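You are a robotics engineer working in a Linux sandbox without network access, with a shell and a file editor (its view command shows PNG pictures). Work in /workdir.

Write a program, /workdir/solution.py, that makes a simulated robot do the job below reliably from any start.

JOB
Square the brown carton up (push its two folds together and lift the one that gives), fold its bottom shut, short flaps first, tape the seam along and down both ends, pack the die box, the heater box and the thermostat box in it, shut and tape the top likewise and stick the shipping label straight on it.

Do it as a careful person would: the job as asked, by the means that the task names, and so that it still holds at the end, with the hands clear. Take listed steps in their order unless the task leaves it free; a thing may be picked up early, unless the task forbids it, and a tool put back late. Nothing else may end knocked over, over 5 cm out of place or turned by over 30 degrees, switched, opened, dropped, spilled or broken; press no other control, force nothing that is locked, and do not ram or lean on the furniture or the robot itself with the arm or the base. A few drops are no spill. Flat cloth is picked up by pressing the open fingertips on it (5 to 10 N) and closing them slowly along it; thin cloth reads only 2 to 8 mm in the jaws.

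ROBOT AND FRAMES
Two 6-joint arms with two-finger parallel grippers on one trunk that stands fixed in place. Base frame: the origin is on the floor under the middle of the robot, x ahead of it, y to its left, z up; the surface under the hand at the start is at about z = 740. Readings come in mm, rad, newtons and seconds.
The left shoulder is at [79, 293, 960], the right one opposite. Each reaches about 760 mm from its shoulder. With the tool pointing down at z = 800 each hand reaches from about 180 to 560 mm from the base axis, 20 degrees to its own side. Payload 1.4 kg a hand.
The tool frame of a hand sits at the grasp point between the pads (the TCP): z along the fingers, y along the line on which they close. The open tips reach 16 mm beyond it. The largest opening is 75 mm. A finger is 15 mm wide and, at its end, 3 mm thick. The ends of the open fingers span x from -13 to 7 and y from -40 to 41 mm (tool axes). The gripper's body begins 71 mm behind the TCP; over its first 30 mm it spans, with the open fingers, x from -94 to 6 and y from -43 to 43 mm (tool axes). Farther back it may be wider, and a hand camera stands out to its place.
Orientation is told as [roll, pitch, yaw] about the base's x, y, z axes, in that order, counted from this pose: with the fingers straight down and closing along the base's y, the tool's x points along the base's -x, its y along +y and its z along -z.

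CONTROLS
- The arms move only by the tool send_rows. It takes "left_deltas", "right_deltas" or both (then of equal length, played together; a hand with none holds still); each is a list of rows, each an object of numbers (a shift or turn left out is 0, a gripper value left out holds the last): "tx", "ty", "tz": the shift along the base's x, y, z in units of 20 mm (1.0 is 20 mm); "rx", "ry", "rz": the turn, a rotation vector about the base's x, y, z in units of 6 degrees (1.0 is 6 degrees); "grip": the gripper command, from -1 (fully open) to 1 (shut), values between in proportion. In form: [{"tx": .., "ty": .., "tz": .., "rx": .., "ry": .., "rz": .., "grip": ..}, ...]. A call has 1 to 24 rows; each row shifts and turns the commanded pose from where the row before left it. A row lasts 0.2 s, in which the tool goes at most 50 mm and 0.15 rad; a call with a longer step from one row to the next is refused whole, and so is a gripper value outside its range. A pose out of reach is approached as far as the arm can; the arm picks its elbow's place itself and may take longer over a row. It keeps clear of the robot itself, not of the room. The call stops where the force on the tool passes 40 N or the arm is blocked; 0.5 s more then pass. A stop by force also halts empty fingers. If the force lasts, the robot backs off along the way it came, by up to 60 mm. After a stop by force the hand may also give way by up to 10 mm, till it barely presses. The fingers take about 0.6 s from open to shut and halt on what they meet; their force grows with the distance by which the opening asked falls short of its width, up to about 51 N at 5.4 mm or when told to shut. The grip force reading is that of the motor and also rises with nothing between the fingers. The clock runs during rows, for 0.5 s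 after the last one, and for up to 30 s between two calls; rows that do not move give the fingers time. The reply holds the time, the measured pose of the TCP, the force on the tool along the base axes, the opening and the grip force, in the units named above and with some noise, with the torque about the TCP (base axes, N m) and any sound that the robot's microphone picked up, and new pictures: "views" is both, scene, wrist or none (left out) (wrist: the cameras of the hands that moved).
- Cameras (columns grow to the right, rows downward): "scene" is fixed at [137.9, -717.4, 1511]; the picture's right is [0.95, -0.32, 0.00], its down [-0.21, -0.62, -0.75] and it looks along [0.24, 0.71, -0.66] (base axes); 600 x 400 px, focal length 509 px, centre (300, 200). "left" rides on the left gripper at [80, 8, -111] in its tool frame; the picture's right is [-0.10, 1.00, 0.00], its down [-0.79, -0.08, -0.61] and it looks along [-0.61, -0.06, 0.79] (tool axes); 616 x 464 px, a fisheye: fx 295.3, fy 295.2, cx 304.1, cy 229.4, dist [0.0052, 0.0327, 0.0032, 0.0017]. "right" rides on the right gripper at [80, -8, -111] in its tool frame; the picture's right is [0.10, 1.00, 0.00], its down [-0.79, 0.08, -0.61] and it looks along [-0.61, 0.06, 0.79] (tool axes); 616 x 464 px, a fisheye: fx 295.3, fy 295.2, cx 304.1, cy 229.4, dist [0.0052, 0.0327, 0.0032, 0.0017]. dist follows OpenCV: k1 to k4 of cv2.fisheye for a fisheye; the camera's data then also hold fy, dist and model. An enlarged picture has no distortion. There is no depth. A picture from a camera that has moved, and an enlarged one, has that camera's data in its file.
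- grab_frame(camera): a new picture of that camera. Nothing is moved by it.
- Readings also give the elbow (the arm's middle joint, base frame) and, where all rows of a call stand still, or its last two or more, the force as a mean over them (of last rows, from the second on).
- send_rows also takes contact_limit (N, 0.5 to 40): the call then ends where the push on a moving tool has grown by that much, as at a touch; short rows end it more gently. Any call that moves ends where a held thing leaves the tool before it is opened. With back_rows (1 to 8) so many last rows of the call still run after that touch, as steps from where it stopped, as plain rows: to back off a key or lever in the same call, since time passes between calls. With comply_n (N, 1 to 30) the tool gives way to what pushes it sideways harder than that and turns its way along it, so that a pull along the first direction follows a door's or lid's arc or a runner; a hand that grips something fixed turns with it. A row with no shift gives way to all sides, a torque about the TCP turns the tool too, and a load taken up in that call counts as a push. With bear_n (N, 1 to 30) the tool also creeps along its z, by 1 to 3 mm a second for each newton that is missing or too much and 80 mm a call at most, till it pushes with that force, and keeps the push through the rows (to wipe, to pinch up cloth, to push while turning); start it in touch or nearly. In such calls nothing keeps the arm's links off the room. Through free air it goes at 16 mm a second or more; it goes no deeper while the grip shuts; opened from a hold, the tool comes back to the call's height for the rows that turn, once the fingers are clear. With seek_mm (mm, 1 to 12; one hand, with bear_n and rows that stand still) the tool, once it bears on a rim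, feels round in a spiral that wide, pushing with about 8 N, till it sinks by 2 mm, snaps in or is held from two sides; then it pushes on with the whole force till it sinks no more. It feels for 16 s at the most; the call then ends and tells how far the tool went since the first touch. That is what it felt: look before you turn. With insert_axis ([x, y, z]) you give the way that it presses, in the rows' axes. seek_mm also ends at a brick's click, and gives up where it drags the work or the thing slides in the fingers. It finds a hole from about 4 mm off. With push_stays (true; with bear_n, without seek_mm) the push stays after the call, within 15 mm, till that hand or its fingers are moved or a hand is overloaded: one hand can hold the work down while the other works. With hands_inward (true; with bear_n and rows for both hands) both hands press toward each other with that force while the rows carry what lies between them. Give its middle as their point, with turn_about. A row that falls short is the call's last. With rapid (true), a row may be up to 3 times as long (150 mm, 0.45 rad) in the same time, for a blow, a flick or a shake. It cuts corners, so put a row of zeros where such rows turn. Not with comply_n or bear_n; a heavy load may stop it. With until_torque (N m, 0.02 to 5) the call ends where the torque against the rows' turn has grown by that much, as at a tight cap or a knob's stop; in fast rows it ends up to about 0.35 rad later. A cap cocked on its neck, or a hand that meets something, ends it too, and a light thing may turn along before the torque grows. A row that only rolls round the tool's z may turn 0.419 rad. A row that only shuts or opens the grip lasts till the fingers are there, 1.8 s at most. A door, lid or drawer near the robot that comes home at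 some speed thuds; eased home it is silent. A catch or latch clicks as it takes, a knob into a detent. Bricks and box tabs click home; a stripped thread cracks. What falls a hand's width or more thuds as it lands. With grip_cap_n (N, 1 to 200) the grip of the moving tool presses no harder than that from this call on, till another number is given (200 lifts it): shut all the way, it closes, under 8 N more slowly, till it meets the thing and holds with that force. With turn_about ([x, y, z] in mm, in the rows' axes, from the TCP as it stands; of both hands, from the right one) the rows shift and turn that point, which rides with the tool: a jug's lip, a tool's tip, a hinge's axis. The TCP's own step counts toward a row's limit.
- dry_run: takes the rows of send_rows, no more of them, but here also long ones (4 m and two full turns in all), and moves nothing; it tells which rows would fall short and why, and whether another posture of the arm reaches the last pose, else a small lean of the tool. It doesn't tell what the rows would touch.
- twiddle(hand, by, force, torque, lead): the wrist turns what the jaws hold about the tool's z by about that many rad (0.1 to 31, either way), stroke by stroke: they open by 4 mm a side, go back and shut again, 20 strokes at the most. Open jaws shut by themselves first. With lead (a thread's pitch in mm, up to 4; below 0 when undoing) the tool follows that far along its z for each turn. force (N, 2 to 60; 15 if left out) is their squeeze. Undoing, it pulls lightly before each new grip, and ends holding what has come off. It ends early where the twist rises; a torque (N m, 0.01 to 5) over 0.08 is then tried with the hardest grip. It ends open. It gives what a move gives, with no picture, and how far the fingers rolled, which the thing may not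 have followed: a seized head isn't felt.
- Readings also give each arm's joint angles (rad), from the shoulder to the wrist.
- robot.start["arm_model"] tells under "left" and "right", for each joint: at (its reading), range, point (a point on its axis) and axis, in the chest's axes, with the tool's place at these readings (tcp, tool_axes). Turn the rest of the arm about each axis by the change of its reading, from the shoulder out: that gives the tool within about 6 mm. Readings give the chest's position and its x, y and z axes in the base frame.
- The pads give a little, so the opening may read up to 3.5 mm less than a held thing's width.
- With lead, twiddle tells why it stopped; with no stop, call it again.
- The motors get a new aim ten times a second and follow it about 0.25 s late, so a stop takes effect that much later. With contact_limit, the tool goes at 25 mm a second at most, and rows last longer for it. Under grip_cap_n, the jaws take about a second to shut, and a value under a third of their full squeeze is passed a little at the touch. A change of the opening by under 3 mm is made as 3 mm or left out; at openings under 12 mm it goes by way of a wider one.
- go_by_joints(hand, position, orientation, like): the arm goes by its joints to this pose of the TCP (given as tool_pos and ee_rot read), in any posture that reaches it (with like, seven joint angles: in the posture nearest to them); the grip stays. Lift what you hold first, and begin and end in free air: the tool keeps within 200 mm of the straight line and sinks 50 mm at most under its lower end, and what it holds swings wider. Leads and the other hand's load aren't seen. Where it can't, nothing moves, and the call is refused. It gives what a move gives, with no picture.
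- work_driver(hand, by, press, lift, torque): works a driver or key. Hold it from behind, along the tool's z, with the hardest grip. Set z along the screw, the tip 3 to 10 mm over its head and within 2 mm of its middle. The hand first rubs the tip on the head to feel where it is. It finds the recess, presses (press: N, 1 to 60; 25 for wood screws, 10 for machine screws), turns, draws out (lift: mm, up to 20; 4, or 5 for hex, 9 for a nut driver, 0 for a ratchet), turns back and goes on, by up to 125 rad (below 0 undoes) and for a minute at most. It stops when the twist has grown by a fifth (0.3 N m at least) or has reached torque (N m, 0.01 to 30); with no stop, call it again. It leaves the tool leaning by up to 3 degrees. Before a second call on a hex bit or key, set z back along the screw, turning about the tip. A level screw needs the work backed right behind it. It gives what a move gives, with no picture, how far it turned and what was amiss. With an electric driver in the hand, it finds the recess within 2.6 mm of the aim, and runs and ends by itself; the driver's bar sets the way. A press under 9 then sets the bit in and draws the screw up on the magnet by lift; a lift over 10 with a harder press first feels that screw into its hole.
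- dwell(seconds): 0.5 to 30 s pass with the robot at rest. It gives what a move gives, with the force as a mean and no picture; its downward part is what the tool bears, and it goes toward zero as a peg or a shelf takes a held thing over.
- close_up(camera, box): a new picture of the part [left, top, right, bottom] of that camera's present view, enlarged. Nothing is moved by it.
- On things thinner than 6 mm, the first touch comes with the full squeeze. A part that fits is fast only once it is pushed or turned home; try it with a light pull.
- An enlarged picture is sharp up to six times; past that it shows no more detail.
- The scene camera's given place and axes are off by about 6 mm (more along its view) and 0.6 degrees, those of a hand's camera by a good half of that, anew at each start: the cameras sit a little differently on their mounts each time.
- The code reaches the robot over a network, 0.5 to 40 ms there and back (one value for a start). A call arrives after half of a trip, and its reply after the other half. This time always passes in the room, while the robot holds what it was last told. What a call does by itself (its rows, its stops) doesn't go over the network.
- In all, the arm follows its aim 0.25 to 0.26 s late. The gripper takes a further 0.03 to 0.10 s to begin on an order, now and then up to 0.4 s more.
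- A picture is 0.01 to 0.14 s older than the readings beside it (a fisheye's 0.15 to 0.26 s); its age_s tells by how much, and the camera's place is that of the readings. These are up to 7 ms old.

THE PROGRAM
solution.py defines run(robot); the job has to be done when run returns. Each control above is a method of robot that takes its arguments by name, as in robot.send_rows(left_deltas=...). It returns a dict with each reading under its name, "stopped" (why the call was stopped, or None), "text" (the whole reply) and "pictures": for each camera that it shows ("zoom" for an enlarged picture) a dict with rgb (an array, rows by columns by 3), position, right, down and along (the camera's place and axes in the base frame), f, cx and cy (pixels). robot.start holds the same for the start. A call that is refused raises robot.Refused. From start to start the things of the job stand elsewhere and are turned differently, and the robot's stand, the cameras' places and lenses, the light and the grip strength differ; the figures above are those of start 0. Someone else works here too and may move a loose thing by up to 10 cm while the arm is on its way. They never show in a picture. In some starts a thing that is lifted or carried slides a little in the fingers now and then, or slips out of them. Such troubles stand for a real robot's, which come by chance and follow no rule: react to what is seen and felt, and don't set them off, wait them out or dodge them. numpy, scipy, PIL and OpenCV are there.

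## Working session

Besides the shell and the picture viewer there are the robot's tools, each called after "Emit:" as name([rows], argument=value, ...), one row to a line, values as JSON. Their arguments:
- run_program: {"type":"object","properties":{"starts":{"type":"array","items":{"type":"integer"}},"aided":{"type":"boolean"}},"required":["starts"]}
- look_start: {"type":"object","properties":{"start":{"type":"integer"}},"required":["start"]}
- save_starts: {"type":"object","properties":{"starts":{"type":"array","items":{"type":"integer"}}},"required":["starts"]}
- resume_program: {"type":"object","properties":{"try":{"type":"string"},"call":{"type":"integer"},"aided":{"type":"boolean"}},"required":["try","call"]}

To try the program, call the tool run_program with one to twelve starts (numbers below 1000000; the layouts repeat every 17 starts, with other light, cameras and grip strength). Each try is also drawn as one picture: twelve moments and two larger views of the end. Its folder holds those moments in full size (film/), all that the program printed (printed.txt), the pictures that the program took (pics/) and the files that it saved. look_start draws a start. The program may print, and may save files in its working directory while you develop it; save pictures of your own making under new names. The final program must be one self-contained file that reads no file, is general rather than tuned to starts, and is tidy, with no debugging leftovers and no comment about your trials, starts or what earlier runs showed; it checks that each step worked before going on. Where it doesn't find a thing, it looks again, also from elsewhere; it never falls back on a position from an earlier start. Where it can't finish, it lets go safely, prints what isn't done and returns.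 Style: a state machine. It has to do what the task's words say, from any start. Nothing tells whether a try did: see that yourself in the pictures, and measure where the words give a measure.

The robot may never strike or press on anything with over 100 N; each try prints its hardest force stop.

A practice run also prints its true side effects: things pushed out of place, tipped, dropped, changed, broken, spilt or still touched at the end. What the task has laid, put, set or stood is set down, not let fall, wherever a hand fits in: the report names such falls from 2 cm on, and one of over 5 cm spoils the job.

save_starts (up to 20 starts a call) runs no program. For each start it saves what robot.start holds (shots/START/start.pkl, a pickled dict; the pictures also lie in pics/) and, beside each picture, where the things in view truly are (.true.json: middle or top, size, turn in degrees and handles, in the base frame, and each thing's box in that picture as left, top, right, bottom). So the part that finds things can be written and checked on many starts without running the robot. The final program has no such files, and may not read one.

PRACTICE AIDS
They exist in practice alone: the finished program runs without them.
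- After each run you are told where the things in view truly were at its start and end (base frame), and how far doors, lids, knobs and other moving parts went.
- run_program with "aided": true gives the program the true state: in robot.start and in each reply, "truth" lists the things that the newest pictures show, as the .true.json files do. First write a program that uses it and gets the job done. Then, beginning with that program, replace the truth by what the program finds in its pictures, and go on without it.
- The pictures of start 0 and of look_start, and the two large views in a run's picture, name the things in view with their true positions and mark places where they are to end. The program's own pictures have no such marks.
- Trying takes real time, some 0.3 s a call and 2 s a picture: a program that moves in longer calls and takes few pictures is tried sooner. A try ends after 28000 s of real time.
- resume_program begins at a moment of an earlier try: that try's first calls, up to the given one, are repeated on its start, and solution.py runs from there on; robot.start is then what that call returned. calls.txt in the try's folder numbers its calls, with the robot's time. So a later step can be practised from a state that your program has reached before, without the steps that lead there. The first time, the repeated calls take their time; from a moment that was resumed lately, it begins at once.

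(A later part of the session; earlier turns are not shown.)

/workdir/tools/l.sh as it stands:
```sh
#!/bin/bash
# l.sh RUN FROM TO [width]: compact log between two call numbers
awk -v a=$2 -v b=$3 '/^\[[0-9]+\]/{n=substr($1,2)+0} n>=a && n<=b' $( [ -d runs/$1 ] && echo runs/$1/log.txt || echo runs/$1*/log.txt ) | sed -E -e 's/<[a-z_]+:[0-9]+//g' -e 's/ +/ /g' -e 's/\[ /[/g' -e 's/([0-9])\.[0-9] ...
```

```bash
cd /workdir; sed -n 1,175p src/g_skill.py
```

```text
# ---------------------------------------------------------------- the hands' skills

class Grip:
    """How a thing is held: the TCP and the tool's axes in the thing's own axes, the width between the jaws, and its drawbacks."""

    def __init__(self, at, R, width, opening, squeeze, cost=0.0):
        self.at, self.R, self.width, self.opening, self.squeeze, self.cost = at, R, width, opening, squeeze, cost

    def goal(self, x, up=0.0, back=0.0, **how):
        R = rz(x[2]) @ self.R
        return Goal(on_table(x) + rz(x[2]) @ self.at + up*EZ - back*R[:, 2], R, point=TCP, **how)

    def moved(self, shift, turn=np.eye(3)):
        return Grip(shift + turn @ self.at, turn @ self.R, self.width, self.opening, self.squeeze, self.cost)


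class Hands:
    """What the hands can do."""
    SIDES = {LEFT: 0, RIGHT: 180}
    CLAMP_RANGE = -138, -42

    def __init__(self, rig):
        self.rig, self.space = rig, Space(rig)
        self.sight = Sight(rig, self.space)
        self.things, self.carton = self.sight.things, self.sight.things['carton']
        self.held, self.packed, self.tries = {}, [], 1

    def stand_aside(self, *hands):
        self.space.make_way(self.sight.wide.eye, self.carton.corners(), hands, 270)

    def lean(self, h, slants, spots, later=(), twists=(0, -25, 25)):
        """Axes in which shut fingers best reach these spots (a place and the heading of the push), as for a push along x.

        At the later spots the carton has come along."""
        options = grid(slants, range(-30, 55, 10), twists, (1, -1))
        R = np.array([frame(V(tand(slant), side*tand(pitch), -1), y=-side*EX) @ rz(twist) for slant, pitch, twist, side in options])
        rate = np.min([self.space.rate(h, at, rz(a) @ R, gap=0, tips=False, **{how: ['carton']})
                       for how, places in (('touching', spots), ('without', later)) for at, a in places], 0)
        best = np.argmax(np.minimum(rate, 22) - np.abs(options[:, :3] - V(slants[0], 10, 0)) @ V(0.15, 0.05, 0.08))
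        expect(rate[best] > -5*self.tries, f'no room for the {h} hand')
        return R[best]

    def press(self, h, normal, force, point=TIP):
        """Presses on a face that is about where the hand is meant to be; returns how much farther on it is."""
        start = self.rig.wanted(h, point)[0]
        for _ in range(4):
            self.rig.move(**{h: Goal(push=force*normal, point=point)})
            at = self.rig.wanted(h, point)[0]
            beyond = (self.rig.where(h, point) - at) @ normal
            self.rig.move(**{h: Goal(at + beyond*normal, push=force*normal, point=point)}, speed=60)
            if abs(beyond) < 3:
                break
        return (self.rig.where(h, point) - start) @ normal

    def clamp(self, strides, half, hover, squeeze, planted=None):
        """Takes the carton between the shut fingers of both hands and carries it along paths of middles and headings.

        The flat one is first pushed up to a planted hand, so that the tips on the table get under its thin edge. Before each
        of these strides the hold is checked, and the arms make up for their lag."""
        rig, path = self.rig, sum(strides, [])
        (first, a), (last, b) = path[0], path[-1]
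        stops = [(first, a), (first + hover*EZ, a), *path[1:], (last + hover*EZ, b)]
        R, offset, wide = {}, dict.fromkeys(HANDS, np.zeros(3)), 11 if planted else 20

        def facing(h, c):
            return self.SIDES[h] - 90 + 0.6*(c + 90)
        for h, side in self.SIDES.items():
            spots = [(middle - (half + wide - 4)*toward(c + side), facing(h, c)) for middle, c in stops]
            R[h] = self.lean(h, (12, 20, 4) if planted else (32, 40, 48, 22), spots[:2], spots[2:])

        def goals(middle, c, out, force=None, lift=0, down=0):
            return {h: Goal(middle + offset[h] - (half + out)*toward(c + side), rz(facing(h, c)) @ R[h], 0,
                            None if force is None else force*toward(c + side) + (lift - down*(h == planted))*EZ)
                    for h, side in self.SIDES.items()}

        def go(*steps, **how):
            rig.move(**{h: [goals(*step)[h] for step in steps] for h in HANDS}, **how)

        def check(c):
            span = (rig.where(RIGHT) - rig.where(LEFT)) @ toward(c)
            expect(-25 < span - 2*half < 15, "the carton isn't between the fingers")
        self.space.approach(**goals(first + hover*EZ, a, wide + 6))
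        self.sight.recheck('carton', *HANDS)
        go((first + 25*bool(planted)*EZ, a, wide), settle=3)
        if planted:
            go((first - 6*EZ, a, wide, 0), speed=60)
            offset = {h: (rig.where(h) - first + 0.25*rig.force(h))*EZ + 1.5*(1 - 2*(h == planted))*EZ for h in HANDS}
            back = toward(a + self.SIDES[planted])
            go((first, a, wide, 0, 0, 6), (first - (wide + 4)*back, a, -4, 0, 0, 6), speed=30)
            go((first - wide*back, a, 0, squeeze, 0, 6), speed=30)
        else:
            go((first, a, wide, 0), (first, a, -4, 0), (first, a, 0, squeeze/2), speed=40)
        c = a
        for stride in strides:
            check(c)
            for h in HANDS:
                rig.steer(h, [toward(c), EZ][:1 + bool(planted)])
            steps = [(*stop, 0, squeeze, 0.7*len(self.packed)) for stop in stride]
            go(*steps, *[(last, b, 0, 0)]*(stride is strides[-1]), speed=70, turn=20)
            c = stride[-1][1]
        go((last + 3*EZ, b, wide, 0), speed=60)
        go((last + hover*EZ, b, wide + 6))

    def quarter_turns(self, yaw, turn):
        """Splits a turn of the carton into clampings: for each the side that is taken (0 to 3) and the share of the turn done."""
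        steps, done = [], 0.0
        while not steps or abs(turn - done) > 2:
            headings = wrap(yaw + done + 90*np.arange(4) + 90) - 90
            gains = np.clip(headings + turn - done, *self.CLAMP_RANGE) - headings
            usable = (headings >= self.CLAMP_RANGE[0] - 8) & (headings <= self.CLAMP_RANGE[1] + 8)
            side = int(np.argmin(np.abs(turn - done - gains) + 1000*~usable + 3*(np.arange(4) % 2)))
            done += gains[side]
            steps.append((side, min(1.0, done/turn) if abs(turn) > 2 else 1.0))
        return steps[:-1] + [(steps[-1][0], 1.0)]

    def sweep(self, states, sides):
        """Points that the carton covers in these states, with room for the fingers on these sides."""
        a, b = self.carton.reach()
        sheet = grid(np.linspace(-a, a, int(a/15)), np.linspace(-b, b, int(b/15)), [15] if self.carton.flat else [25, 75])
        fingers = grid((-1, 1), (-15, 0, 15), (45,)) if self.carton.flat else np.zeros((0, 3))
        return np.vstack([on_table(x) + np.vstack([sheet, fingers*V((a, b)[side % 2] + 35, 1, 1) @ rz(90*side).T]) @ rz(x[2]).T
                          for x, side in zip(states, sides)])

    def way_for_carton(self, target, loose=()):
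        """The clearest way to a place and heading: its states, the side that is clamped at each, and the least room on it."""
        start = self.carton.x[:3]
        steps = self.quarter_turns(start[2], target[2] - start[2])
        shares = np.concatenate([np.linspace(a, b, 6) for a, (_, b) in zip([0] + [share for _, share in steps], steps)])
        sides = np.repeat([side for side, _ in steps], 6)
        ways = []
        for bulge in grid((0, -25, 25, -50), (0, -25, 25, -50, 50), (0,)):
            states = start + shares[:, None]*(target - start) + np.sin(math.pi*shares)[:, None]*bulge
            room = np.array([self.space.distance(self.sweep([x], [side]), ['carton', *loose]).min() for x, side in zip(states, sides)])
            ways.append((np.minimum(room, 20).mean() + min(room[1:].min(), 15) - 0.04*norm(bulge), states, room[1:].min()))
            if ways[-1][0] >= 35:
                break
        _, states, room = max(ways, key=lambda way: way[0])
        return states, sides, room

    def shift_carton(self, target, slack=V(15, 15, 5)):
        """Slides the carton to a place and heading; where it has stayed behind the soft arms, they then aim farther."""
        carton, last = self.carton, False
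        for attempt in range(7):
            self.sight.locate('carton')
            miss = target - carton.x[:3]
            if (np.abs(miss) < slack*max(1, attempt/3)).all():
                return
            states, sides, _ = self.way_for_carton(target + last*0.7*np.clip(miss, -12, 12))
            last = len(sides) == 6
            height = TABLE if carton.flat else carton.middle()[2] + 18
            path = [(V(x, y, height), wrap(yaw + 90*sides[0])) for x, y, yaw in states[:6]]
            lifted = [(middle + (11 if carton.flat else 4)*EZ, a) for middle, a in path]
            how = (70, 5 if sides[0] % 2 else 8, RIGHT if sides[0] == 2 else LEFT) if carton.flat else (90, 6)
            strides = [path[:1] + lifted, lifted[-1:], [lifted[-1], path[-1]]] if self.packed else [[path[0], *lifted, path[-1]]]
            self.clamp(strides, carton.reach()[sides[0] % 2] + carton.flat, *how)
            carton.x[:3] = states[5]
        raise Trouble("the carton doesn't go where it should")

    def turn_carton(self, degrees, place=None):
        """Slides the standing carton to its place, with either end toward this heading."""
        yaw = self.carton.x[2]
        self.shift_carton(V(*(self.bench if place is None else place), yaw + wrap(degrees - yaw, 180)))

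    def roll_carton(self, before, height, place, form, *others):
        """Rolls the carton a quarter turn away from the robot, into another form, and sets it down at a place.

        It is lifted by a point on its ends, so far before its middle and at this height, and swings round by its own weight.
        While both ends are open it would shear if it hung free, so then an edge stays on the table."""
        carton = self.carton
        carton.x[2] = a = wrap(carton.x[2] + 90, 180) - 90
        ahead, lying = toward(a + 90), carton.form.lying
        at = carton.place - before*ahead + height*EZ + lying*(height - 72)/tand(carton.x[3])*toward(a)
        beyond = before + (74 if not lying else 52 if carton.form.lower_shut else 121)
        clear, short, early = (18, 10, 0) if form.lower_shut else (8, 24, 25)
        end = on_table(place) + (height - early - (74 if lying else 121))*ahead + (beyond - 1)*EZ
```

```bash
cd /workdir; sed -n 175,340p src/g_skill.py; cat src/dev.py
```

```text
        end = on_table(place) + (height - early - (74 if lying else 121))*ahead + (beyond - 1)*EZ
        top = end*FLAT + (TABLE + math.hypot(beyond, height) + clear)*EZ - short*ahead
        path = [(at + s*(top - at), a) for s in np.linspace(0, 1, 4)] + [(top + s*(end - top) + lift*EZ, a) for s, lift in ((0.5, 0), (1, 0), (1, -1))]
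        carton.forms = [carton.form, form, *others]
        try:
            self.clamp([path[:4], path[4:]], 104, 100, 5)
            carton.x[:2], carton.form = place, form
        finally:
            carton.x[3], carton.doubt[3] = 90 if form.lower_shut else carton.x[3], 3 if form.lower_shut else 12
            self.lose_sight((carton.x[:2] + place)/2, (220, 300, 176))

    def lose_sight(self, place, size):
        """Till the carton is seen again, the arms keep out of all the room that it may take up."""
        self.space.things['carton'] = bulk(V(*place[:2], self.carton.x[2]), size)

    def fold(self, flap, path, rest, remedy=None):
        """One hand pushes a flap in about its crease, while the other keeps the carton from sliding; it springs back to rest.

        The path gives the fingertips' way inward and upward from the crease, and the slope and strength of their push."""
        rig, carton = self.rig, self.carton
        if carton.form.flaps[flap]:
            carton.forms = []
            return
        crease, inward = carton.crease(flap)
        h, a = (LEFT if inward[1] < 0 else RIGHT), heading(inward)
        across = (carton.LONG, carton.SHORT)[flap > 1] + carton.CARD

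        def spot(d, z):
            return crease + d*inward + z*EZ
        before, carton.form = carton.form, carton.form.folded(120, flap)
        try:
            pusher = rz(a) @ self.lean(h, (22, 30, 14), [(spot(*step[:2]), a) for step in [(-25, 90), *path]])
        finally:
            carton.form = before
        backstop = rz(a + 180) @ self.lean(OTHER[h], (25, 33, 17), [(spot(across + d, z), a + 180) for d, z in ((25, 90), (4, -16))])

        def go(*steps, **how):
            rig.move(**{h: [Goal(spot(d, z), pusher, 0, push) for (d, z, push), _ in steps],
                        OTHER[h]: [Goal(spot(across + d, z), backstop, 0, push) for _, (d, z, push) in steps]}, **how)

        def push(step, more=0):
            d, z, slope, force = step + V(0, 0, 0, more)
            return (d, z, force*(cosd(slope)*inward - sind(slope)*EZ)), (4, -16, -0.7*force*cosd(slope)*inward)

        def caught():
            """A long flap may catch on the edge of a short one, a third of the way down."""
            return across + 9 - (rig.where(OTHER[h]) - rig.where(h)) @ inward < tand(44)*(rig.where(h) - crease)[2]
        self.space.approach(**{h: Goal(spot(-25, 90), pusher, 0), OTHER[h]: Goal(spot(across + 25, 90), backstop, 0)})
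        self.sight.recheck('carton', *HANDS)
        crease = carton.crease(flap)[0]
        go(((-22, 57, None), (20, -16, None)), settle=3)
        carton.forms = [before.folded(angle, flap) for angle in (0, rest)]
        go(((-12, 57, TOUCH), (4, -16, TOUCH)), *map(push, path[:-3]), speed=60)
        for more in (2, 4, 6):
            if caught():
                go(push(path[-4], more), speed=60)
        expect(not caught(), "the flap doesn't give", remedy)
        go(*map(push, path[-3:]), speed=60, hold=10*(flap > 1))
        expect(norm(rig.lag(h)) < 20, "the flap doesn't go down", remedy)
        go(((50, 22, TOUCH), (10, -16, TOUCH)), ((35, 55, TOUCH), (25, -10, TOUCH)), speed=80)
        go(((25, 90, None), (25, 90, None)))
        carton.form, carton.forms = carton.forms[1], []

    def rate_grips(self, h, name, grips, x):
        """How well a thing in this state can be taken with each grip."""
        at, R = (np.array([getattr(grip, part) for grip in grips]) for part in ('at', 'R'))
        at, R, gaps = on_table(x) + at @ rz(x[2]).T, rz(x[2]) @ R, np.array([grip.opening for grip in grips])
        rate = np.zeros(len(grips))
        for gap in set(gaps):
            k = gaps == gap
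            rate[k] = np.min([self.space.rate(h, at[k] - back*R[k, :, 2], R[k], TCP, gap=gap, without=[name]) for back in (0, 35, 70)], 0)
        return rate

    def grasp(self, h, name, grip):
        rig, arm, thing = self.rig, self.rig.arm[h], self.things[name]
        self.space.approach(**{h: grip.goal(thing.x, back=70, gap=grip.opening)})
        self.sight.recheck(name, h)
        rig.move(**{h: grip.goal(thing.x, back=30)}, settle=2)
        rig.move(**{h: grip.goal(thing.x, push=TOUCH)}, speed=80)
        expect(norm(rig.lag(h, TCP)) < 9, f"the hand doesn't get down to the {name}")
        rig.move(**{h: Goal(gap=0, push=TOUCH)}, hold=7, cap=grip.squeeze)
        if not -6 < rig.gap(h) - grip.width < 4 + 20*abs(grip.R[2, 1]):
            rig.move(**{h: Goal(gap=grip.opening, push=TOUCH)}, hold=3, cap=200)
            raise Trouble(f"the {name} isn't in the fingers")
        off = grip.R.T @ (thing.axes.T @ (rig.where(h, TCP) - thing.place) - grip.at)
        grip = grip.moved(grip.R @ (off*V(1, 0, 1)))
        balls = thing.balls()
        arm.held = np.column_stack([(balls[:, :3] - grip.at) @ grip.R, balls[:, 3]])
        arm.load = thing.weight, arm.held[:, :3].mean(0)
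        self.held[h] = name, grip
        del self.space.things[name]

    def take(self, h, name, grip):
        self.grasp(h, name, grip)
        self.rig.move(**{h: self.held[h][1].goal(self.things[name].x, up=25)}, speed=100)

    def feel_grip(self, h):
        name, grip = self.held[h]
        expect(self.rig.gap(h) > grip.width - 8, f'the {name} has slipped out of the fingers')
        return name, grip

    def check_grip(self, h, form, *cameras):
        """Looks how a held thing sits in the fingers by now."""
        name, grip = self.feel_grip(h)
        tcp, R = self.rig.pose(h)
        axes = R @ grip.R.T
        seen = self.sight.check_hold(h, form, tcp - axes @ grip.at, axes, (5, 1.5, 5, 0.7, 5, 0.7), *cameras)
        if seen is not None:
            origin, axes = seen
            self.held[h] = name, Grip(axes.T @ (tcp - origin), axes.T @ R, grip.width, grip.opening, grip.squeeze)

    def lower(self, h, goals):
        """Takes what a hand holds down through these goals, till it bears on something; returns how far above the last it is."""
        rig = self.rig
        free = rig.force(h)[2]
        for k, goal in enumerate(goals + goals[-1:]*3):
            if k >= len(goals):
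                if rig.lag(h, TCP)[2] < 4:
                    break
                rig.steer(h, [EX, EY], TCP, 0.8)
            rig.move(**{h: goal}, speed=50)
            if rig.force(h)[2] - free > 9 and rig.lag(h, TCP)[2] > 3:
                break
        self.feel_grip(h)
        return (rig.where(h, TCP) - goals[-1].at)[2]

    def let_go(self, h, gap):
        name, _ = self.held.pop(h)
        arm = self.rig.arm[h]
        arm.held, arm.load = np.zeros((0, 4)), None
        self.rig.move(**{h: Goal(gap=gap, push=TOUCH)}, hold=3, cap=200)
        return name

    def put(self, h, x):
        """Sets what a hand holds down on the table."""
        grip = self.held[h][1]
        self.space.approach(**{h: grip.goal(x, up=28)})
        self.rig.move(**{h: grip.goal(x, up=20)}, settle=3)
        self.lower(h, [grip.goal(x, up=up, push=TOUCH) for up in (8, -2)])
        self.leave(h, x)

    def leave(self, h, x):
        name, grip = self.held[h]
        self.things[name].x, self.space.things[name] = x, self.things[name]
        self.let_go(h, grip.opening)
        self.rig.move(**{h: grip.goal(x, back=70)})

    def back_off(self):
        """Takes both hands off whatever they touch; what they have lost is noted as lying about."""
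        for h, (name, grip) in list(self.held.items()):
            if self.rig.gap(h) < grip.width - 8:
                self.space.things[self.let_go(h, grip.opening)] = self.things[name]
                self.things[name].forms = box_forms(name) if name in BOXES else []
        goals = {}
        for h in HANDS:
            at, R = self.rig.where(h), self.rig.wanted(h)[1]
            away = unit((at - self.carton.place)*FLAT)
            ways = np.array([at + far*unit(way) for far in (100, 70, 35, 10) for way in (-R[:, 2], EZ - R[:, 2], EZ, EZ + away)])
            q, margin = self.rig.arm[h].solve(ways - R @ TIP, np.array([R]*len(ways)))
            worth = np.minimum(np.minimum(margin, self.space.room({h: q})), 15) - 0.7*np.arange(len(ways))
            goals[h] = [Goal(at, push=TOUCH), Goal(ways[np.argmax(worth)])]
        self.rig.move(**goals, speed=100)
        self.rig.realign()


np.set_printoptions(precision=1, suppress=True, linewidth=200)
import pickle, base64, time, zlib, io, traceback, collections
NAMES={'tape gun':'red tape gun','label feeder':'shipping label'}
import sys; DEV0=sys._getframe().f_lineno
MAXT=3; RESUME=None; STOP='end'; LOG=[]
def log(*a):
    LOG.append(' '.join(str(x) for x in a)); open('log.txt','w').write('\n'.join(LOG)+'\n')
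def caller(skip=()):
    return '<'.join(f'{f.name}:{f.lineno}' for f in traceback.extract_stack()[:-2][::-1] if f.name not in ('go','move','<lambda>','call','send','run','travel','approach','glances','step','logged','both','<listcomp>')+skip and f.lineno<DEV0 and 'solution' in f.filename)[:44]
class DevRig(Rig):
    def __init__(s, robot):
        s.T = {}; s.newest = {}; s.n = 0; s.pics=3
        s.note(robot.start); Rig.__init__(s, robot)
    def note(s, r):
        if r.get('truth') and r.get('pictures'):
            s.newest = {t['name'].replace('brown carton ', ''): t for t in r['truth']}; s.T.update(s.newest)
    def call(s, name, **kw):
        s.n += 1
        r = Rig.call(s, name, **kw); s.note(r)
        for h in HANDS:
            if h+'_deltas' in kw and len(kw[h+'_deltas'])<24:
                p,R=s.reading(h); d=s.sent[h][0]-p
                if norm(d)>50: open('off.txt','a').write(f"{s.n} {h} {caller().split('<')[0]} {norm(d):.0f} {np.degrees(norm(log_rot(s.sent[h][1]@R.T))):.0f} {norm(s.force(h)):.1f} {int(f'({h} hand): the arm was blocked' in r['text'])}\n")
        extra = [l for l in r['text'].split('\n') if l and not l.startswith(('left_','right_','clock','chest','left joints','right joints','truth','stops so far'))]
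        if extra and name=='send_rows': log(f'[{s.n}] TEXT', extra)
        if r.get('pictures'): log(f'[{s.n}] pic#{SHOT[0]+1}', kw.get('camera'), s.truth())
        return r
    def truth(s):
        o=[]
        for n,t in s.newest.items():
            if n=='brown carton': o.append(f"C{t['centre']}y{t['yaw']:.0f}t{t['tilt']}".replace('.0','').replace(' ',''))
            elif 'now' in t and (abs(t['now'])>2) and n not in ('back wall','right wall'): o.append(''.join(w[0] if w!='back' else 'k' for w in n.split()[:2])+f"={t['now']:.0f}")
        return ' '.join(sorted(o))
    def realign(s):
        if s.adrift: log('   REALIGN',s.adrift)
        Rig.realign(s)
    def move(s, **kw):
        try: Rig.move(s, **kw)
        finally:
            o = f"[{s.n}] t{s.now['clock']:.0f} {caller()}"+(f' MARGIN{s.margin:.0f}' if s.margin<2 else '')
            for h in HANDS:
                if kw.get(h):
                    g=kw[h][-1] if isinstance(kw[h],list) else kw[h]
                    p, R = s.pose(h); pc, Rc = s.wanted(h,g.point)
                    o += f" | {h[0]} {s.where(h,g.point).round()} e{s.where(h,g.point)-pc} r{np.degrees(norm(log_rot(R@Rc.T))):.0f} F{V(*s.now[h+'_contact_force']).round()} g{s.gap(h):.0f}"
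            snap=SNAP and any(k in o for k in SNAP)
            log(o.replace('. ',' ').replace('.]',']').replace('  ',' ').replace('  ',' '))
            if snap and sys.exc_info()[0] is None: JOB[0].sight.take(SNAPCAM,JOB[0].carton.place+CORNERS*V(150,150,130)+130*EZ)
SNAP=(); SNAPCAM='scene'
def true_state(T,name,thing):
    if name=='carton':
        if 'left wall' in T and 'right wall' in T:
            a,b=V(*T['left wall']['centre']),V(*T['right wall']['centre']); return V(*((a+b)/2)[:2],heading(b-a))
        if 'back wall' in T and 'brown carton' in T:
            a,b=V(*T['back wall']['centre']),V(*T['brown carton']['centre']); return V(*((a+b)/2)[:2],T['brown carton']['yaw'])
    elif NAMES.get(name,name) in T:
        k=T[NAMES.get(name,name)]; return V(*k['centre'][:2],k['yaw'])
JOB=[None]; SHOT=[0]
def dump(name,*what):
    job=JOB[0]; step=job.__dict__.pop('step',None); f=io.BytesIO(); Pk(f).dump((job,*what)); open(name,'wb').write(zlib.compress(f.getvalue()))
    if step: job.step=step
class DevSight(Sight):
    def view(s,camera,picture,*a,**k):
        if JOB[0]: SHOT[0]+=1; dump(f'sv_{SHOT[0]:03d}.pkl',camera,k)
        return Sight0.view(s,camera,picture,*a,**k)
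    def err(s,name):
        t=s.things[name]; y=true_state(s.rig.newest,name,t)
        return f'{name} x={t.x.round()} err='+('?' if y is None else f'{V(*(t.x[:2]-y[:2]),wrap(t.x[2]-y[2],t.period))}')
    def seek(s,name,*a,**k):
        d=Sight0.seek(s,name,*a,**k); log('   LOCATE' if d else '   NOTFOUND',s.err(name)); return d
    def measure(s,view,thing):
        r=Sight0.measure(s,view,thing); t=s.rig.newest.get('shipping label'); log('   MEASURE',thing.x,r,LASTFIT[0],t and (t['centre'],t['yaw'],t['tilt'])); return r
    def recheck(s,name,*a,**k):
        try: return Sight0.recheck(s,name,*a,**k)
        finally: log('   RECHECK',s.err(name),LASTFIT[0])
    def check_hold(s,h,form,origin,axes,*a):
        r=Sight0.check_hold(s,h,form,origin,axes,*a); R=s.rig.pose(h)[1]
        n=JOB[0].held[h][0] if h in JOB[0].held else 'label'; t=s.rig.newest.get(NAMES.get(n,n)); c=V(0,0,29) if 'gun' in n else form[0].centre
        log('   HOLD',n,r and f'{R.T@(r[0]-origin)}{R.T@np.degrees(log_rot(r[1]@axes.T))}',LASTFIT[0],t and f"true y{t['yaw']} t{t['tilt']}"+''.join(f" | {o+a@c-V(*t['centre'])} y{heading(a[:,0]):.0f} t{np.degrees(np.arccos(a[2,2])):.0f}" for o,a in [(origin,axes)]+[r]*bool(r))); return r
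    def shows(s,*a):
        r=Sight0.shows(s,*a); log('   SHOWS',round(r,2)); r<0.9 and log('TROUBLE shows'); return r
LASTFIT=['']; Fit0=Fit
class Fit(Fit0):
    def __init__(f,*a,**k):
        Fit0.__init__(f,*a,**k); LASTFIT[0]=f'm{f.match:.2f} s{f.sight:.2f} n{f.matched:.0f}'
Sight0=Sight; Sight=DevSight
class Pk(pickle.Pickler):
    def persistent_id(s,o):
        if isinstance(o,type) and globals().get(o.__name__) is o and (o is Form or o.__module__==Pk.__module__): return o.__name__
        if o is ROBOT: return 'ROBOT'
        if o is Block.RING: return 'RING'
        if o is CORNERS: return 'CORNERS'
        if isinstance(o,np.ndarray) and o.size>20000: return 'NONE'
class Up(pickle.Unpickler):
    def persistent_load(s,n): return Block.RING if n=='RING' else None if n=='NONE' else globals()[n]
def patch(job): pass
def run(robot):
    global ROBOT; ROBOT=robot
    if RESUME:
        job,state=Up(io.BytesIO(zlib.decompress(base64.b64decode(RESUME)))).load()
        job.sight.wide.grey=np.zeros((400,600)); [a.__dict__.setdefault('restraint',1.0) for a in job.rig.arm.values()]; patch(job)
    else:
        job=Job(DevRig(robot)); state='survey'
    step=job.step; JOB[0]=job
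    def logged(state):
        dump(f'ck_{job.rig.n:04d}_{state}.pkl',state)
        log(f'=== {state} call {job.rig.n} t{job.rig.now["clock"]:.0f}')
        if state==STOP or sum(l.startswith('TROUBLE') for l in LOG)>=MAXT: return 'end'
        try: return step(state)
        except Trouble as why:
            log('TROUBLE',why,[f'{f.name}:{f.lineno}' for f in traceback.extract_tb(why.__traceback__)][2:]); raise
    job.step=logged
    try: job.run(state)
    finally: print(f'calls {job.rig.n} t {job.rig.now["clock"]:.0f}')
```

```bash
cd /workdir; cat src/e_see.py; cat tools/sv.py
```

```text
# ---------------------------------------------------------------- seeing

def ramp(value, low, high):
    return np.clip((value - low)/(high - low), 0, 1)


def disc(radius):
    return cv2.getStructuringElement(cv2.MORPH_ELLIPSE, (2*max(1, round(radius)) + 1,)*2)


def sample(image, uv):
    uv = (uv - 0.5).astype(np.float32)
    return cv2.remap(image, uv[..., 0], uv[..., 1], cv2.INTER_LINEAR, borderMode=cv2.BORDER_CONSTANT)


def fill(image, uv, value):
    cv2.fillConvexPoly(image, cv2.convexHull(np.round(np.clip(uv - 0.5, -3e3, 3e3)*8).astype(np.int32)), value, shift=3)


def white_of(picture):
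    """The colour of the pale room in a wide picture."""
    rgb = cv2.blur(picture['rgb'], (5, 5))[::4, ::4].reshape(-1, 3).astype(float)
    rgb = rgb[(rgb.sum(1) > 250) & (rgb.max(1) < 250) & (np.ptp(rgb, axis=1) < 0.25*rgb.max(1))]
    return np.median(rgb/rgb.mean(1, keepdims=True), 0)*np.median(rgb.mean(1))


class View:
    """A picture without distortion. Its camera truly sits off its given place by error: a shift, and a turn about pivot."""
    CHROMA = {'card': (0.19, 0.21, 0.3, 0.7), 'orange': (0.41, 0.35, 0.58, 0.8), 'red': (0.62, 0.02, 0.3, 0.7),
              'hub': (0.62, 0.02, 0.3, 0.7), 'green': (-0.72, 0.47, 0.25, 0.65)}

    def __init__(self, picture, white, unknowns):
        self.eye = self.pivot = V(*picture['position'])
        self.error, self.doubt, self.gain = np.zeros(6), np.zeros(6), np.zeros((6, unknowns))
        self.axes = np.array([picture['right'], picture['down'], picture['along']], float)
        self.f, self.centre = picture['f'], V(picture['cx'], picture['cy'])
        rgb = picture['rgb']
        if picture.get('model') == 'fisheye':
            lens = np.array([[picture['f'], 0, picture['cx'] - 0.5], [0, picture['fy'], picture['cy'] - 0.5], [0, 0, 1]])
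            self.f, self.centre = 260.0, V(400, 260)
            plain = np.array([[self.f, 0, 399.5], [0, self.f, 259.5], [0, 0, 1]])
            maps = cv2.fisheye.initUndistortRectifyMap(lens, V(*picture['dist']), np.eye(3), plain, (800, 520), cv2.CV_32FC1)
            rgb = cv2.remap(rgb, *maps, cv2.INTER_LINEAR)
        self.rgb = cv2.GaussianBlur(rgb.astype(np.float32), (0, 0), 0.8)/white.astype(np.float32)
        self.grey, self.maps = self.rgb.mean(2), {}
        top = self.rgb.max(2) + 0.03
        self.chroma = np.dstack([self.rgb[..., 0] - self.rgb[..., 1], self.rgb[..., 1] - self.rgb[..., 2]])/top[..., None]
        robot = (self.grey < 0.5) & (np.abs(cv2.blur(self.chroma, (5, 5))).sum(2) < 0.25) | (top < 0.2)
        self.shown = 1 - cv2.dilate(cv2.morphologyEx(robot.astype(np.float32), cv2.MORPH_OPEN, disc(4)), disc(2))
        self.whole = cv2.erode((self.grey > 0.005).astype(np.float32), disc(3))

    def paint(self, name):
        """How much each pixel looks like this paint, from 0 to 1; pale is the brightness with the print taken out."""
        if name not in self.maps:
            if name in self.CHROMA:
                a, b, low, high = self.CHROMA[name]
                share, off = self.chroma @ V(a, b)/(a*a + b*b), np.abs(self.chroma @ V(-b, a))/(a*a + b*b)
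                image = ramp(share, low, high)*ramp(off/np.maximum(share, 0.5), 0.45, 0.25)
            elif name == 'dark':
                image = ramp(self.grey, 0.62, 0.42)*ramp(np.abs(self.chroma).sum(2), 0.4, 0.3)
            elif name == 'white':
                image = ramp(self.grey, 0.6, 0.95)
            elif name == 'pale':
                image = np.log(cv2.morphologyEx(self.grey, cv2.MORPH_CLOSE, disc(4)) + 0.05)/0.1
            else:
                colourless = cv2.erode((np.abs(cv2.blur(self.chroma, (5, 5))).sum(2) < 0.22).astype(np.float32), disc(3))
                image = ramp(self.paint('pale') - np.log(self.grey + 0.05)/0.1, 0.8, 2.5)*colourless
            self.maps[name] = image.astype(np.float32)
        return self.maps[name]

    def visible(self, name):
        return self.shown*self.whole if name in self.CHROMA else self.whole

    def local(self, points, error=None):
        error = self.error if error is None else error
        return ((points - self.pivot - error[:3]) @ exp_rot(error[3:]) + self.pivot - self.eye) @ self.axes.T

    def project(self, points, error=None):
        d = self.local(points, error)
        return self.centre + self.f*d[..., :2]/np.maximum(d[..., 2:], 5.0)

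    def hide(self, centres, radii):
        """Leaves out what lies behind these balls."""
        for (u, v), d, radius in zip(self.project(centres), self.local(centres), radii):
            if d[2] > 1.3*radius and max(abs(u), abs(v)) < 3000:
                cv2.circle(self.whole, (round(u), round(v)), round(self.f*radius*norm(d)/d[2]**2), 0, -1)

    def bare(self, blocks):
        """Marks the pixels that these blocks don't cover."""
        image = np.ones_like(self.whole)
        for block in blocks:
            if self.local(block.corners())[:, 2].min() > 15:
                fill(image, self.project(block.corners()), 0)
        return image

    def chart(self, name, points, bare):
        """Whether a paint shows (0.5) or not (-0.5) at a grid of points; 0 where that can't be told."""
        uv = self.project(points)
        image = sample(self.paint(name), uv)
        if name == 'pale':
            image = ramp(image - cv2.GaussianBlur(image, (0, 0), 2.5), -0.3, 0.4)
        elif name == 'ink':
            image = ramp(cv2.GaussianBlur(image, (0, 0), 1.1), 0, 0.25)
        return np.minimum(image - 0.5, 0.5*sample(bare, uv))*sample(self.visible(name), uv)

    def outline(self, blocks):
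        """Points on the edges that should show: corners between which each lies, the share of the way, its paint."""
        corners = [block.corners() for block in blocks]
        first = np.cumsum([0] + [len(c) for c in corners])
        uv, depth = self.project(np.vstack(corners)), self.local(np.vstack(corners))[:, 2]
        names = [block.paint != 'ink' and depth[first[k]:first[k + 1]].min() > 15 and block.paint for k, block in enumerate(blocks)]
        codes = np.zeros(self.grey.shape, np.float32)
        for k in np.argsort([-norm(c.max(0)*EZ + c.mean(0)*FLAT - self.eye) for c in corners]):
            if names[k]:
                fill(codes, uv[first[k]:first[k + 1]], names.index(names[k]) + 1)
        found = []
        for k, name in enumerate(names):
            if not name:
                continue
            hull = first[k] + cv2.convexHull(uv[first[k]:first[k + 1]].astype(np.float32), returnPoints=False)[:, 0]
            for a, b in zip(hull, np.roll(hull, -1)):
                n = min(60, round(norm(uv[b] - uv[a])/7))
                found += [(a, b, (i + 0.5)/n, names.index(name)) for i in range(n)]
        if not found:
            return None
        a, b, share, paint = map(np.array, zip(*found))
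        way = unit(uv[b] - uv[a])
        at, normal = uv[a] + share[:, None]*(uv[b] - uv[a]), way[:, ::-1]*V(1, -1)
        inner, outer = sample(codes, at[:, None] + V(-1.5, 3)[:, None]*normal[:, None]).T
        keep = (np.abs(inner - paint - 1) < 0.3) & (np.abs(outer - paint - 1) > 0.7) | (inner + outer == 0)
        return (a[keep], b[keep], share[keep], normal[keep], np.array(names, object)[paint[keep]]) if keep.any() else None

    def edges(self, at, normal, paints, reach):
        """How far along its normal each edge is seen, how clearly, and whether its place is in sight.

        An edge against something dark may be that of the robot; it counts only where it lies just right."""
        steps = np.arange(-reach - 3, reach + 4)
        grid = at[:, None] + steps[:, None]*normal[:, None]
        step, sight = np.zeros((2, len(at), 2*reach + 1))
        for name in set(paints):
            rows = paints == name
            profile, shown = sample(self.paint(name), grid[rows]), sample(self.visible(name), grid[rows])
            windows = np.lib.stride_tricks.sliding_window_view
            change = windows(profile, 7, 1) @ V(0.25, 0.35, 0.4, 0, -0.4, -0.35, -0.25)
            right = (change > 0.35) & (np.abs(steps[3:-3]) < 2) & (sample(self.whole, at[rows, None]) > 0.9)
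            sight[rows] = np.maximum(windows(shown, 7, 1).min(2), right.any(1, keepdims=True)*(np.abs(steps[3:-3]) < 3))
            step[rows] = (np.tanh(change) if name == 'pale' else change)*(sight[rows] > 0.9)
        best = np.argmax(step*(1 - 0.5*(steps[3:-3]/reach)**2), 1).clip(1, 2*reach - 1)
        before, peak, after = (step[np.arange(len(at)), best + k] for k in (-1, 0, 1))
        offset = best - reach + np.clip(0.5*(after - before)/np.maximum(2*peak - before - after, 1e-3), -1, 1)
        return offset, ramp(peak, 0.25, 0.55), sight[:, reach] > 0.9


class Fit:
    """Adjusts the states of things, and the cameras' errors, till the things' edges lie on those seen.

    reach: how far (mm) an edge is sought in each round. match: the share of the edges in sight that lie right."""

    def __init__(self, views, things, bias, spread, reach=(25, 15, 8, 5, 3, 3), starts=None, trust=1.0, guess=None):
        self.things, self.cuts = things, np.cumsum([len(thing.x) for thing in things])[:-1]
        start = np.concatenate(starts or [thing.x for thing in things])
        doubt = np.concatenate([thing.doubt for thing in things])/trust
        free, root = np.flatnonzero(doubt), np.linalg.cholesky(spread)
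        size = len(free) + len(bias) + 6*len(views)
        to_state, to_bias = np.eye(len(start))[:, free]*doubt[free] @ np.eye(size)[:len(free)], root @ np.eye(size)[len(free):][:len(bias)]
        to_error = [view.gain @ to_bias + view.doubt[:, None]*np.eye(size)[size - 6*k - 6:][:6] for k, view in enumerate(views)]
        change = np.zeros(size) if guess is None else np.linalg.lstsq(to_bias, guess - bias, rcond=None)[0]
        for mm in reach:
            x = start + to_state @ change
            blocks, points = self.blocks(x), self.corners(x)
            varied = [self.corners(x + 0.2*np.eye(len(x))[j]) for j in free]
            H, g, tally = np.eye(size), -change, np.full(3, 1e-6)
            for view, gain in zip(views, to_error):
                view.error = view.gain @ bias + gain @ change
                outline = view.outline(blocks)
                if outline is None:
                    continue
                a, b, share, normal, paints = outline

                def places(points, error=None):
                    uv = view.project(points, error)
                    return uv[a] + share[:, None]*(uv[b] - uv[a])
                at, scale = places(points), np.median(view.local(points[a])[:, 2])/view.f
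                offset, clear, sight = view.edges(at, normal, paints, int(np.clip(mm/scale, 3, 45)))
                moved = [(places(other) - at)/0.2 for other in varied]
                moved += [(places(points, view.error + step) - at)/step.max() for step in np.diag([0.2]*3 + [1e-3]*3)]
                J, offset = dot(np.array(moved), normal).T @ np.vstack([to_state[free], gain])*scale, offset*scale
                worth, trial = clear*min(1.0, 7*scale/25)/(0.5 + 0.5*scale)**2, np.zeros(size)
                for tolerance in (0.6*mm, 0.3*mm + 0.3, 0.15*mm + 0.6):
                    weight = worth/(1 + ((offset - J @ trial)/tolerance)**2)
                    trial = np.linalg.solve(np.eye(size) + J.T*weight @ J, J.T @ (weight*offset))
                H, g = H + J.T*weight @ J, g + J.T @ (weight*offset)
                tally += ((clear > 0.3) & (np.abs(offset) < 1.5 + scale) & sight).sum(), sight.sum(), len(sight)
            change = change + np.linalg.solve(H, g)
        left = np.linalg.inv(H)
        self.states, self.bias = np.split(start + to_state @ change, self.cuts), bias + to_bias @ change
        self.spread, self.doubt = to_bias @ left @ to_bias.T, np.sqrt(np.diag(to_state @ left @ to_state.T))
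        self.matched, self.match, self.sight = tally[0], tally[0]/tally[1], tally[1]/tally[2]

    def blocks(self, x):
        return [block for thing, state in zip(self.things, np.split(x, self.cuts)) for block in thing.blocks(state)]

    def corners(self, x):
        return np.vstack([block.corners() for block in self.blocks(x)])


def marks_of(blocks):
    """For each paint of a shape: points that show it, and the corners of the blocks that have it."""
    blocks, groups = [block for block in blocks if block.paint and block.half[:2].max() > 20], []
    for paint in dict.fromkeys(block.paint for block in blocks):
        own, inside = [block for block in blocks if block.paint == paint], []
        for block in own:
            share = block.hull[::1 if block.hull is CORNERS else 3]*np.maximum(0, block.half - 3 - 0.05*block.half.max())
            over = [other for other in blocks if other.paint not in (paint, 'ink') and other.centre[2] > block.centre[2]]
            inside += [p for p in block.centre + np.vstack([share, share*V(0.35, 0.8, 1), share*V(0.85, 0.2, 1)]) @ block.axes.T
                       if all(other.distance(p*FLAT + other.centre*EZ) > 0 for other in over)]
        groups.append((paint, np.array(inside)[::1 + len(inside)//100], np.vstack([block.corners() for block in own])))
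    return groups


def round_about(corners, back):
    """Points just outside the outline of these corners, as seen from this direction."""
    rim = corners[cv2.convexHull((corners @ frame(back, y=EY)[:, :2]).astype(np.float32), returnPoints=False)[:, 0]]
    return np.vstack([a + np.linspace(0, 1, 2 + int(norm(b - a)/30))[:-1, None]*(b - a) + (5 + 0.06*norm(a*FLAT))*unit(cross(b - a, back))
                      for a, b in zip(rim, np.roll(rim, -1, 0))])


def likely_states(view, thing, low, high, covered, step=5):
    """States between two corners of the table in which a thing's paints show, with their scores; the best first."""
    x = thing.x*(np.arange(len(thing.x)) > 2)
    groups, charts, bare = marks_of(thing.blocks(x)), {}, view.bare(covered)
    pad = int(1.06*np.linalg.norm(thing.corners(x)*FLAT, axis=1).max())//step + 3
    xs, ys = (np.arange(low[k]//step - pad, high[k]//step + pad + 1)*step for k in range(2))
    cells, size = grid(xs, ys, (0,)).reshape(len(xs), len(ys), 3), (len(xs) - 2*pad, len(ys) - 2*pad)
    aim = view.eye + view.axes[2]*(view.eye[2] - TABLE)/max(0.3, -view.axes[2, 2])
    back = unit(view.eye - on_table(np.clip(aim[:2], low + 150, high - 150)))

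    def share(paint, points):
        total = np.zeros(size, np.float32)
        for i, j, z in np.round(points/V(step, step, 6)).astype(int) + (pad, pad, 0):
            if (paint, z) not in charts:
                charts[paint, z] = view.chart(paint, cells + 6*z*EZ, bare)
            total += charts[paint, z][i:i + size[0], j:j + size[1]]
        return total/len(points)

    def score(R):
        shares = [share(paint, inside @ R.T) for paint, inside, _ in groups]
        shares += [-share(paint, round_about(corners @ R.T, back)) for paint, _, corners in groups if paint != 'ink']
        return np.mean(shares, 0) + np.min(shares, 0)
    headings = thing.x[2] + np.arange(-thing.period/2, thing.period/2, 6 if pad > 25 else 12)
    scores, found = np.array([score(R) for R in turns(headings)]), []
    for _ in range(4):
        k, i, j = np.unravel_index(np.argmax(scores), scores.shape)
        found.append((np.concatenate([[xs[pad + i], ys[pad + j], headings[k]], x[3:]]), float(scores[k, i, j])))
        scores[np.abs(wrap(headings - headings[k], thing.period)) < 25, max(0, i - 6):i + 7, max(0, j - 6):j + 7] = -1
    return found


# exec this; then job,view=shot('runs/064_start7',k); draw(view,blocks,out)
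import glob, json, os
from PIL import Image
exec(''.join(open(f).read() for f in sorted(glob.glob('/workdir/src/[a-y]_*.py')))+open('/workdir/src/dev.py').read())
ROBOT=None
def pic(f):
    d=json.load(open(f[:-4]+'.json')); d['rgb']=np.array(Image.open(f).convert('RGB')); return d
def unpack(f):
    r=Up(io.BytesIO(zlib.decompress(open(f,'rb').read()))).load(); r[0].sight.wide.grey=np.zeros((400,600)); return r
def files(d): return [f for f in sorted(glob.glob(d+'/pics/*.png')) if not os.path.basename(f).startswith('000')]
def shot(d,k):
    job,cam,kw=unpack(f'{d}/sv_{k:03d}.pkl'); F=files(d); n=len(glob.glob(d+'/sv_*.pkl')); f=F[len(F)-n+k-1]
    return job,Sight0.view(job.sight,cam,pic(f),**kw)
def draw(view,blocks,out=None,paint=None):
    im=np.clip(view.rgb*170,0,255) if paint is None else np.dstack([np.clip(view.paint(paint),0,1)*255]*3)
    im=(im*(0.55+0.45*view.whole[...,None])).astype(np.uint8).copy()
    o=view.outline(blocks) if blocks else None
    if o is not None:
        a,b,sh,n,p=o; uv=view.project(np.vstack([k.corners() for k in blocks])); at=uv[a]+sh[:,None]*(uv[b]-uv[a])
        off,clear,sight=view.edges(at,n,p,5)
        for q,f,c,s in zip(at,off,clear,sight): cv2.circle(im,(round(q[0]),round(q[1])),1,(0,255,0) if c>0.3 and abs(f)<2.5 else (255,0,0) if s else (0,120,255),-1)
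    if out: Image.fromarray(im).save(out)
    return im
def sheet(ims,out='/tmp/m.png',cols=3,w=520):
    ims=[cv2.resize(i,(w,w*2//3),interpolation=cv2.INTER_AREA) for i in ims]; ims+=[0*ims[0]]*(-len(ims)%cols)
    Image.fromarray(np.vstack([np.hstack(ims[i:i+cols]) for i in range(0,len(ims),cols)])).save(out)
def log(*a): pass
```

```bash
cd /workdir; cat src/d_space.py; ls runs/083_start12 | head -30; tools/l.sh 083_start12 1 2000 200 2>/dev/null | grep -n -i -E "TROUBLE|slip|thud|NOTFOUND" | head -20
```

```text
# ---------------------------------------------------------------- free space

class Space:
    """Plans the arms' ways among the things that are known."""

    def __init__(self, rig):
        self.rig, self.arm, self.things = rig, rig.arm, {}
        chest = V(*rig.now['chest position'])
        self.body = [Block(chest - 390*EZ, (392, 1100, 600)), Block(chest - 260*EZ, (216, 1000, 600))]
        self.room_parts = [Block((500, 0, TABLE - 200), (2000, 3000, 400))]
        self.random = np.random.default_rng(0)

    @contextlib.contextmanager
    def supposing(self, changes):
        """For a while other things stand in for the named ones; None takes one away."""
        before = self.things
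        self.things = {name: thing for name, thing in (before | changes).items() if thing}
        try:
            yield
        finally:
            self.things = before

    def blocks(self, without=()):
        return [block for name, thing in self.things.items() if name not in without for block in thing.blocks()]

    def distance(self, points, without=()):
        """From each point to the nearest thing."""
        return np.min([block.distance(points) for block in self.blocks(without)], 0)

    def clearance(self, h, q, gap=None, without=(), touching=(), tips=True):
        """Least distance from an arm in these postures to the things, the table and the robot's body.

        The things without are left out; those that it is touching don't count for the fingers, nor does anything for loose tips."""
        centres, radii = self.arm[h].spheres(q, gap)
        body = [Block(block.centre, 2*(block.half + self.rig.berth)) for block in self.body]
        parts = [(body, slice(7 - Arm.LINKS)), (self.blocks([*without, *touching]) + self.room_parts, slice(0 if tips else Arm.TIPS, None)),
                 ([block for name in touching for block in self.things[name].blocks()], slice(Arm.FINGERS, None))]
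        return np.min([(block.distance(centres[..., balls, :]) - radii[balls]).min(-1) for blocks, balls in parts for block in blocks], 0)

    def apart(self, left, right, gaps=(None, None)):
        """Least distance between the arms in these postures."""
        (a, ra), (b, rb) = self.arm[LEFT].spheres(left, gaps[0]), self.arm[RIGHT].spheres(right, gaps[1])
        square = dot(a, a)[..., :, None] + dot(b, b)[..., None, :] - 2*a @ np.swapaxes(b, -1, -2)
        return (np.sqrt(np.maximum(square, 0)) - ra[:, None] - rb).min((-1, -2))

    def room(self, moving, gap=None):
        """Clearance of the moving arms, also from each other."""
        q = {h: moving.get(h, self.arm[h].q) for h in HANDS}
        least = self.apart(q[LEFT], q[RIGHT]) - 25
        for h in moving:
            least = np.minimum(least, self.clearance(h, q[h]))
        return least

    def free(self, start, end, need):
        """Is the straight way by the joints clear? Near its ends less room will do."""
        n = 2 + int(max(np.abs(end[h] - start[h]).max() for h in end)/0.05)
        s = np.linspace(0, 1, n)
        room = self.room({h: start[h] + s[:, None]*(end[h] - start[h]) for h in end})
        steps = np.arange(n)
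        return bool((room >= np.minimum(need, np.minimum(room[0] + 3*steps, room[-1] + 3*steps[::-1]) - 2)).all())

    def route(self, h, end):
        """Postures that lead one arm to a posture."""
        arm = self.arm[h]
        start = arm.q
        lifted = np.array([arm.solve(p + up*EZ, R)[0] for p, R in map(arm.pose, (start, end)) for up in (50, 100, 160, 230)])
        for need in (25, 12):
            if self.free({h: start}, {h: end}, need):
                return [end]
            share = self.random.uniform(size=(600, 1))
            vias = start + share*(end - start) + self.random.normal(size=(600, 6))*0.35*self.random.uniform(0.3, 1.5, (600, 1))
            vias = np.vstack([lifted, sorted(vias, key=lambda q: norm(q - start) + norm(q - end))])
            vias = vias[arm.margin(vias) > 10]
            first, second = [], []
            for via in vias[self.room({h: vias}) > need + 10][:80]:
                there, onward = self.free({h: start}, {h: via}, need), self.free({h: via}, {h: end}, need)
                if there and onward:
                    return [via, end]
                first += [via]*there
                second += [via]*onward
            pairs = sorted(((a, b) for a in first[:12] for b in second[:12]), key=lambda pair: norm(pair[0] - pair[1]))
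            for a, b in pairs[:40]:
                if self.free({h: a}, {h: b}, need):
                    return [a, b, end]
        return None

    def travel(self, gaps={}, **ends):
        """Takes the named arms to these postures: together if that is clear, else one by one."""
        ends = {h: q for h, q in ends.items() if np.abs(q - self.arm[h].q).max() > 0.005 or h in gaps}
        if ends and self.free({h: self.arm[h].q for h in ends}, ends, 25):
            return self.rig.move(**{h: Goal(q=q, gap=gaps.get(h)) for h, q in ends.items()})
        while ends:
            for h in ends:
                way = self.route(h, ends[h]) if self.room({h: ends[h]}) > -15 else None
                if way is not None:
                    self.rig.move(**{h: [Goal(q=q, gap=gaps.get(h)) for q in way]})
                    del ends[h]
                    break
            else:
                raise Trouble(f"no free way for the {' or '.join(ends)} arm")

    def rate(self, h, at, R, point=TIP, **how):
        """How well poses are reached: the lesser of the joints' margin (degrees) and the clearance (mm)."""
        q, margin = self.arm[h].solve(at - R @ point, R)
        return np.minimum(margin, self.clearance(h, q, **how) + 5)

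    def approach(self, **goals):
        """Takes the named hands to goals in free air; the jaws shut on the way, but open only there."""
        gaps = {h: goal.gap for h, goal in goals.items() if goal.gap is not None}
        wider = {h: Goal(gap=gaps.pop(h)) for h in list(gaps) if gaps[h] > self.arm[h].gap + 3}
        self.travel(gaps, **{h: self.posture(h, goal.at, goal.R, goal.point) for h, goal in goals.items()})
        if wider:
            self.rig.move(**wider, hold=1)

    def posture(self, h, at, R, point=TIP):
        q, margin = self.arm[h].solve(at - R @ point, R)
        if margin < -5:
            raise Trouble(f'out of reach for the {h} arm')
        return q

    def hiding(self, h, q, eye, points):
        """The share of these points that an arm hides from a camera."""
        centres, radii = self.arm[h].spheres(q)
        sight, offset = unit(points - eye), centres - eye
        along = offset @ sight.T
        hit = (dot(offset, offset)[..., None] - along**2 < (radii[:, None] + 8)**2) & (along < np.linalg.norm(points - eye, axis=1))
        return hit.any(-2).mean(-1)

    def make_way(self, eye, points, hands=HANDS, berth=0):
        """Takes the arms out of a camera's sight of these points, and at least a berth away from them."""
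        ends = {}
        for h in hands:
            arm = self.arm[h]
            turns = (0, 20) if h == LEFT else (-100, -80, -60, -40, -20, 0, 20)
            q = np.radians([(turn, lift, bend, np.clip(pitch - lift - bend, -70, 70), 90, 0) for turn in turns
                            for lift in (-40, -20, 0, 20) for bend in (60, 80, 100, 120) for pitch in (120, 160)])
            q[:, 5] = np.clip(arm.q[5], -0.8, 0.8)
            q = np.vstack([arm.q, q])
            near = np.linalg.norm((arm.spheres(q)[0] - points.mean(0))*FLAT, axis=-1).min(1) < berth
            cost = np.abs(q - arm.q).max(1) + 12*self.hiding(h, q, eye, points) + 10*near
            ends[h] = q[np.argmin(cost + 20*((self.room({h: q}) < 30) | (arm.margin(q) < 8)))]
        self.travel(**ends)
calls.txt
ck_0000_survey.pkl
ck_0014_ready_gun.pkl
ck_0040_make_room.pkl
ck_0040_square_up.pkl
ck_0095_square_up.pkl
ck_0096_stand_up.pkl
ck_0110_fold_short_flap.pkl
ck_0133_fold_short_flap.pkl
ck_0145_crease_short_flaps.pkl
ck_0156_fold_long_flap.pkl
ck_0182_fold_long_flap.pkl
ck_0194_tape_end.pkl
ck_0206_tape_end.pkl
ck_0246_tape_end.pkl
ck_0271_tape_end.pkl
ck_0296_tape_end.pkl
film
film.png
log.txt
pics
printed.txt
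solution.py
sv_001.pkl
sv_002.pkl
sv_003.pkl
sv_004.pkl
sv_005.pkl
sv_006.pkl
sv_007.pkl
236:[206] TEXT ['heard: thud', 'stopped in row 4 (right hand): the held thing left the tool; the commanded pose is now the measured one']
238:TROUBLE the right hand was stopped: stopped in row 4 (right hand): the held thing left the tool; the commanded pose is now the measured one ['tape_end:1889', 'approach:676', 'travel:663', 'move:2145',
283: NOTFOUND tape gun x=[429 -510 44] err=?
284:TROUBLE can't find the tape gun ['tape_end:1876', 'locate:1156', 'expect:29']
312: NOTFOUND tape gun x=[429 -510 44] err=?
313:TROUBLE can't find the tape gun ['tape_end:1876', 'locate:1156', 'expect:29']
341: NOTFOUND tape gun x=[429 -510 44] err=?
342:TROUBLE can't find the tape gun ['tape_end:1876', 'locate:1156', 'expect:29']
```

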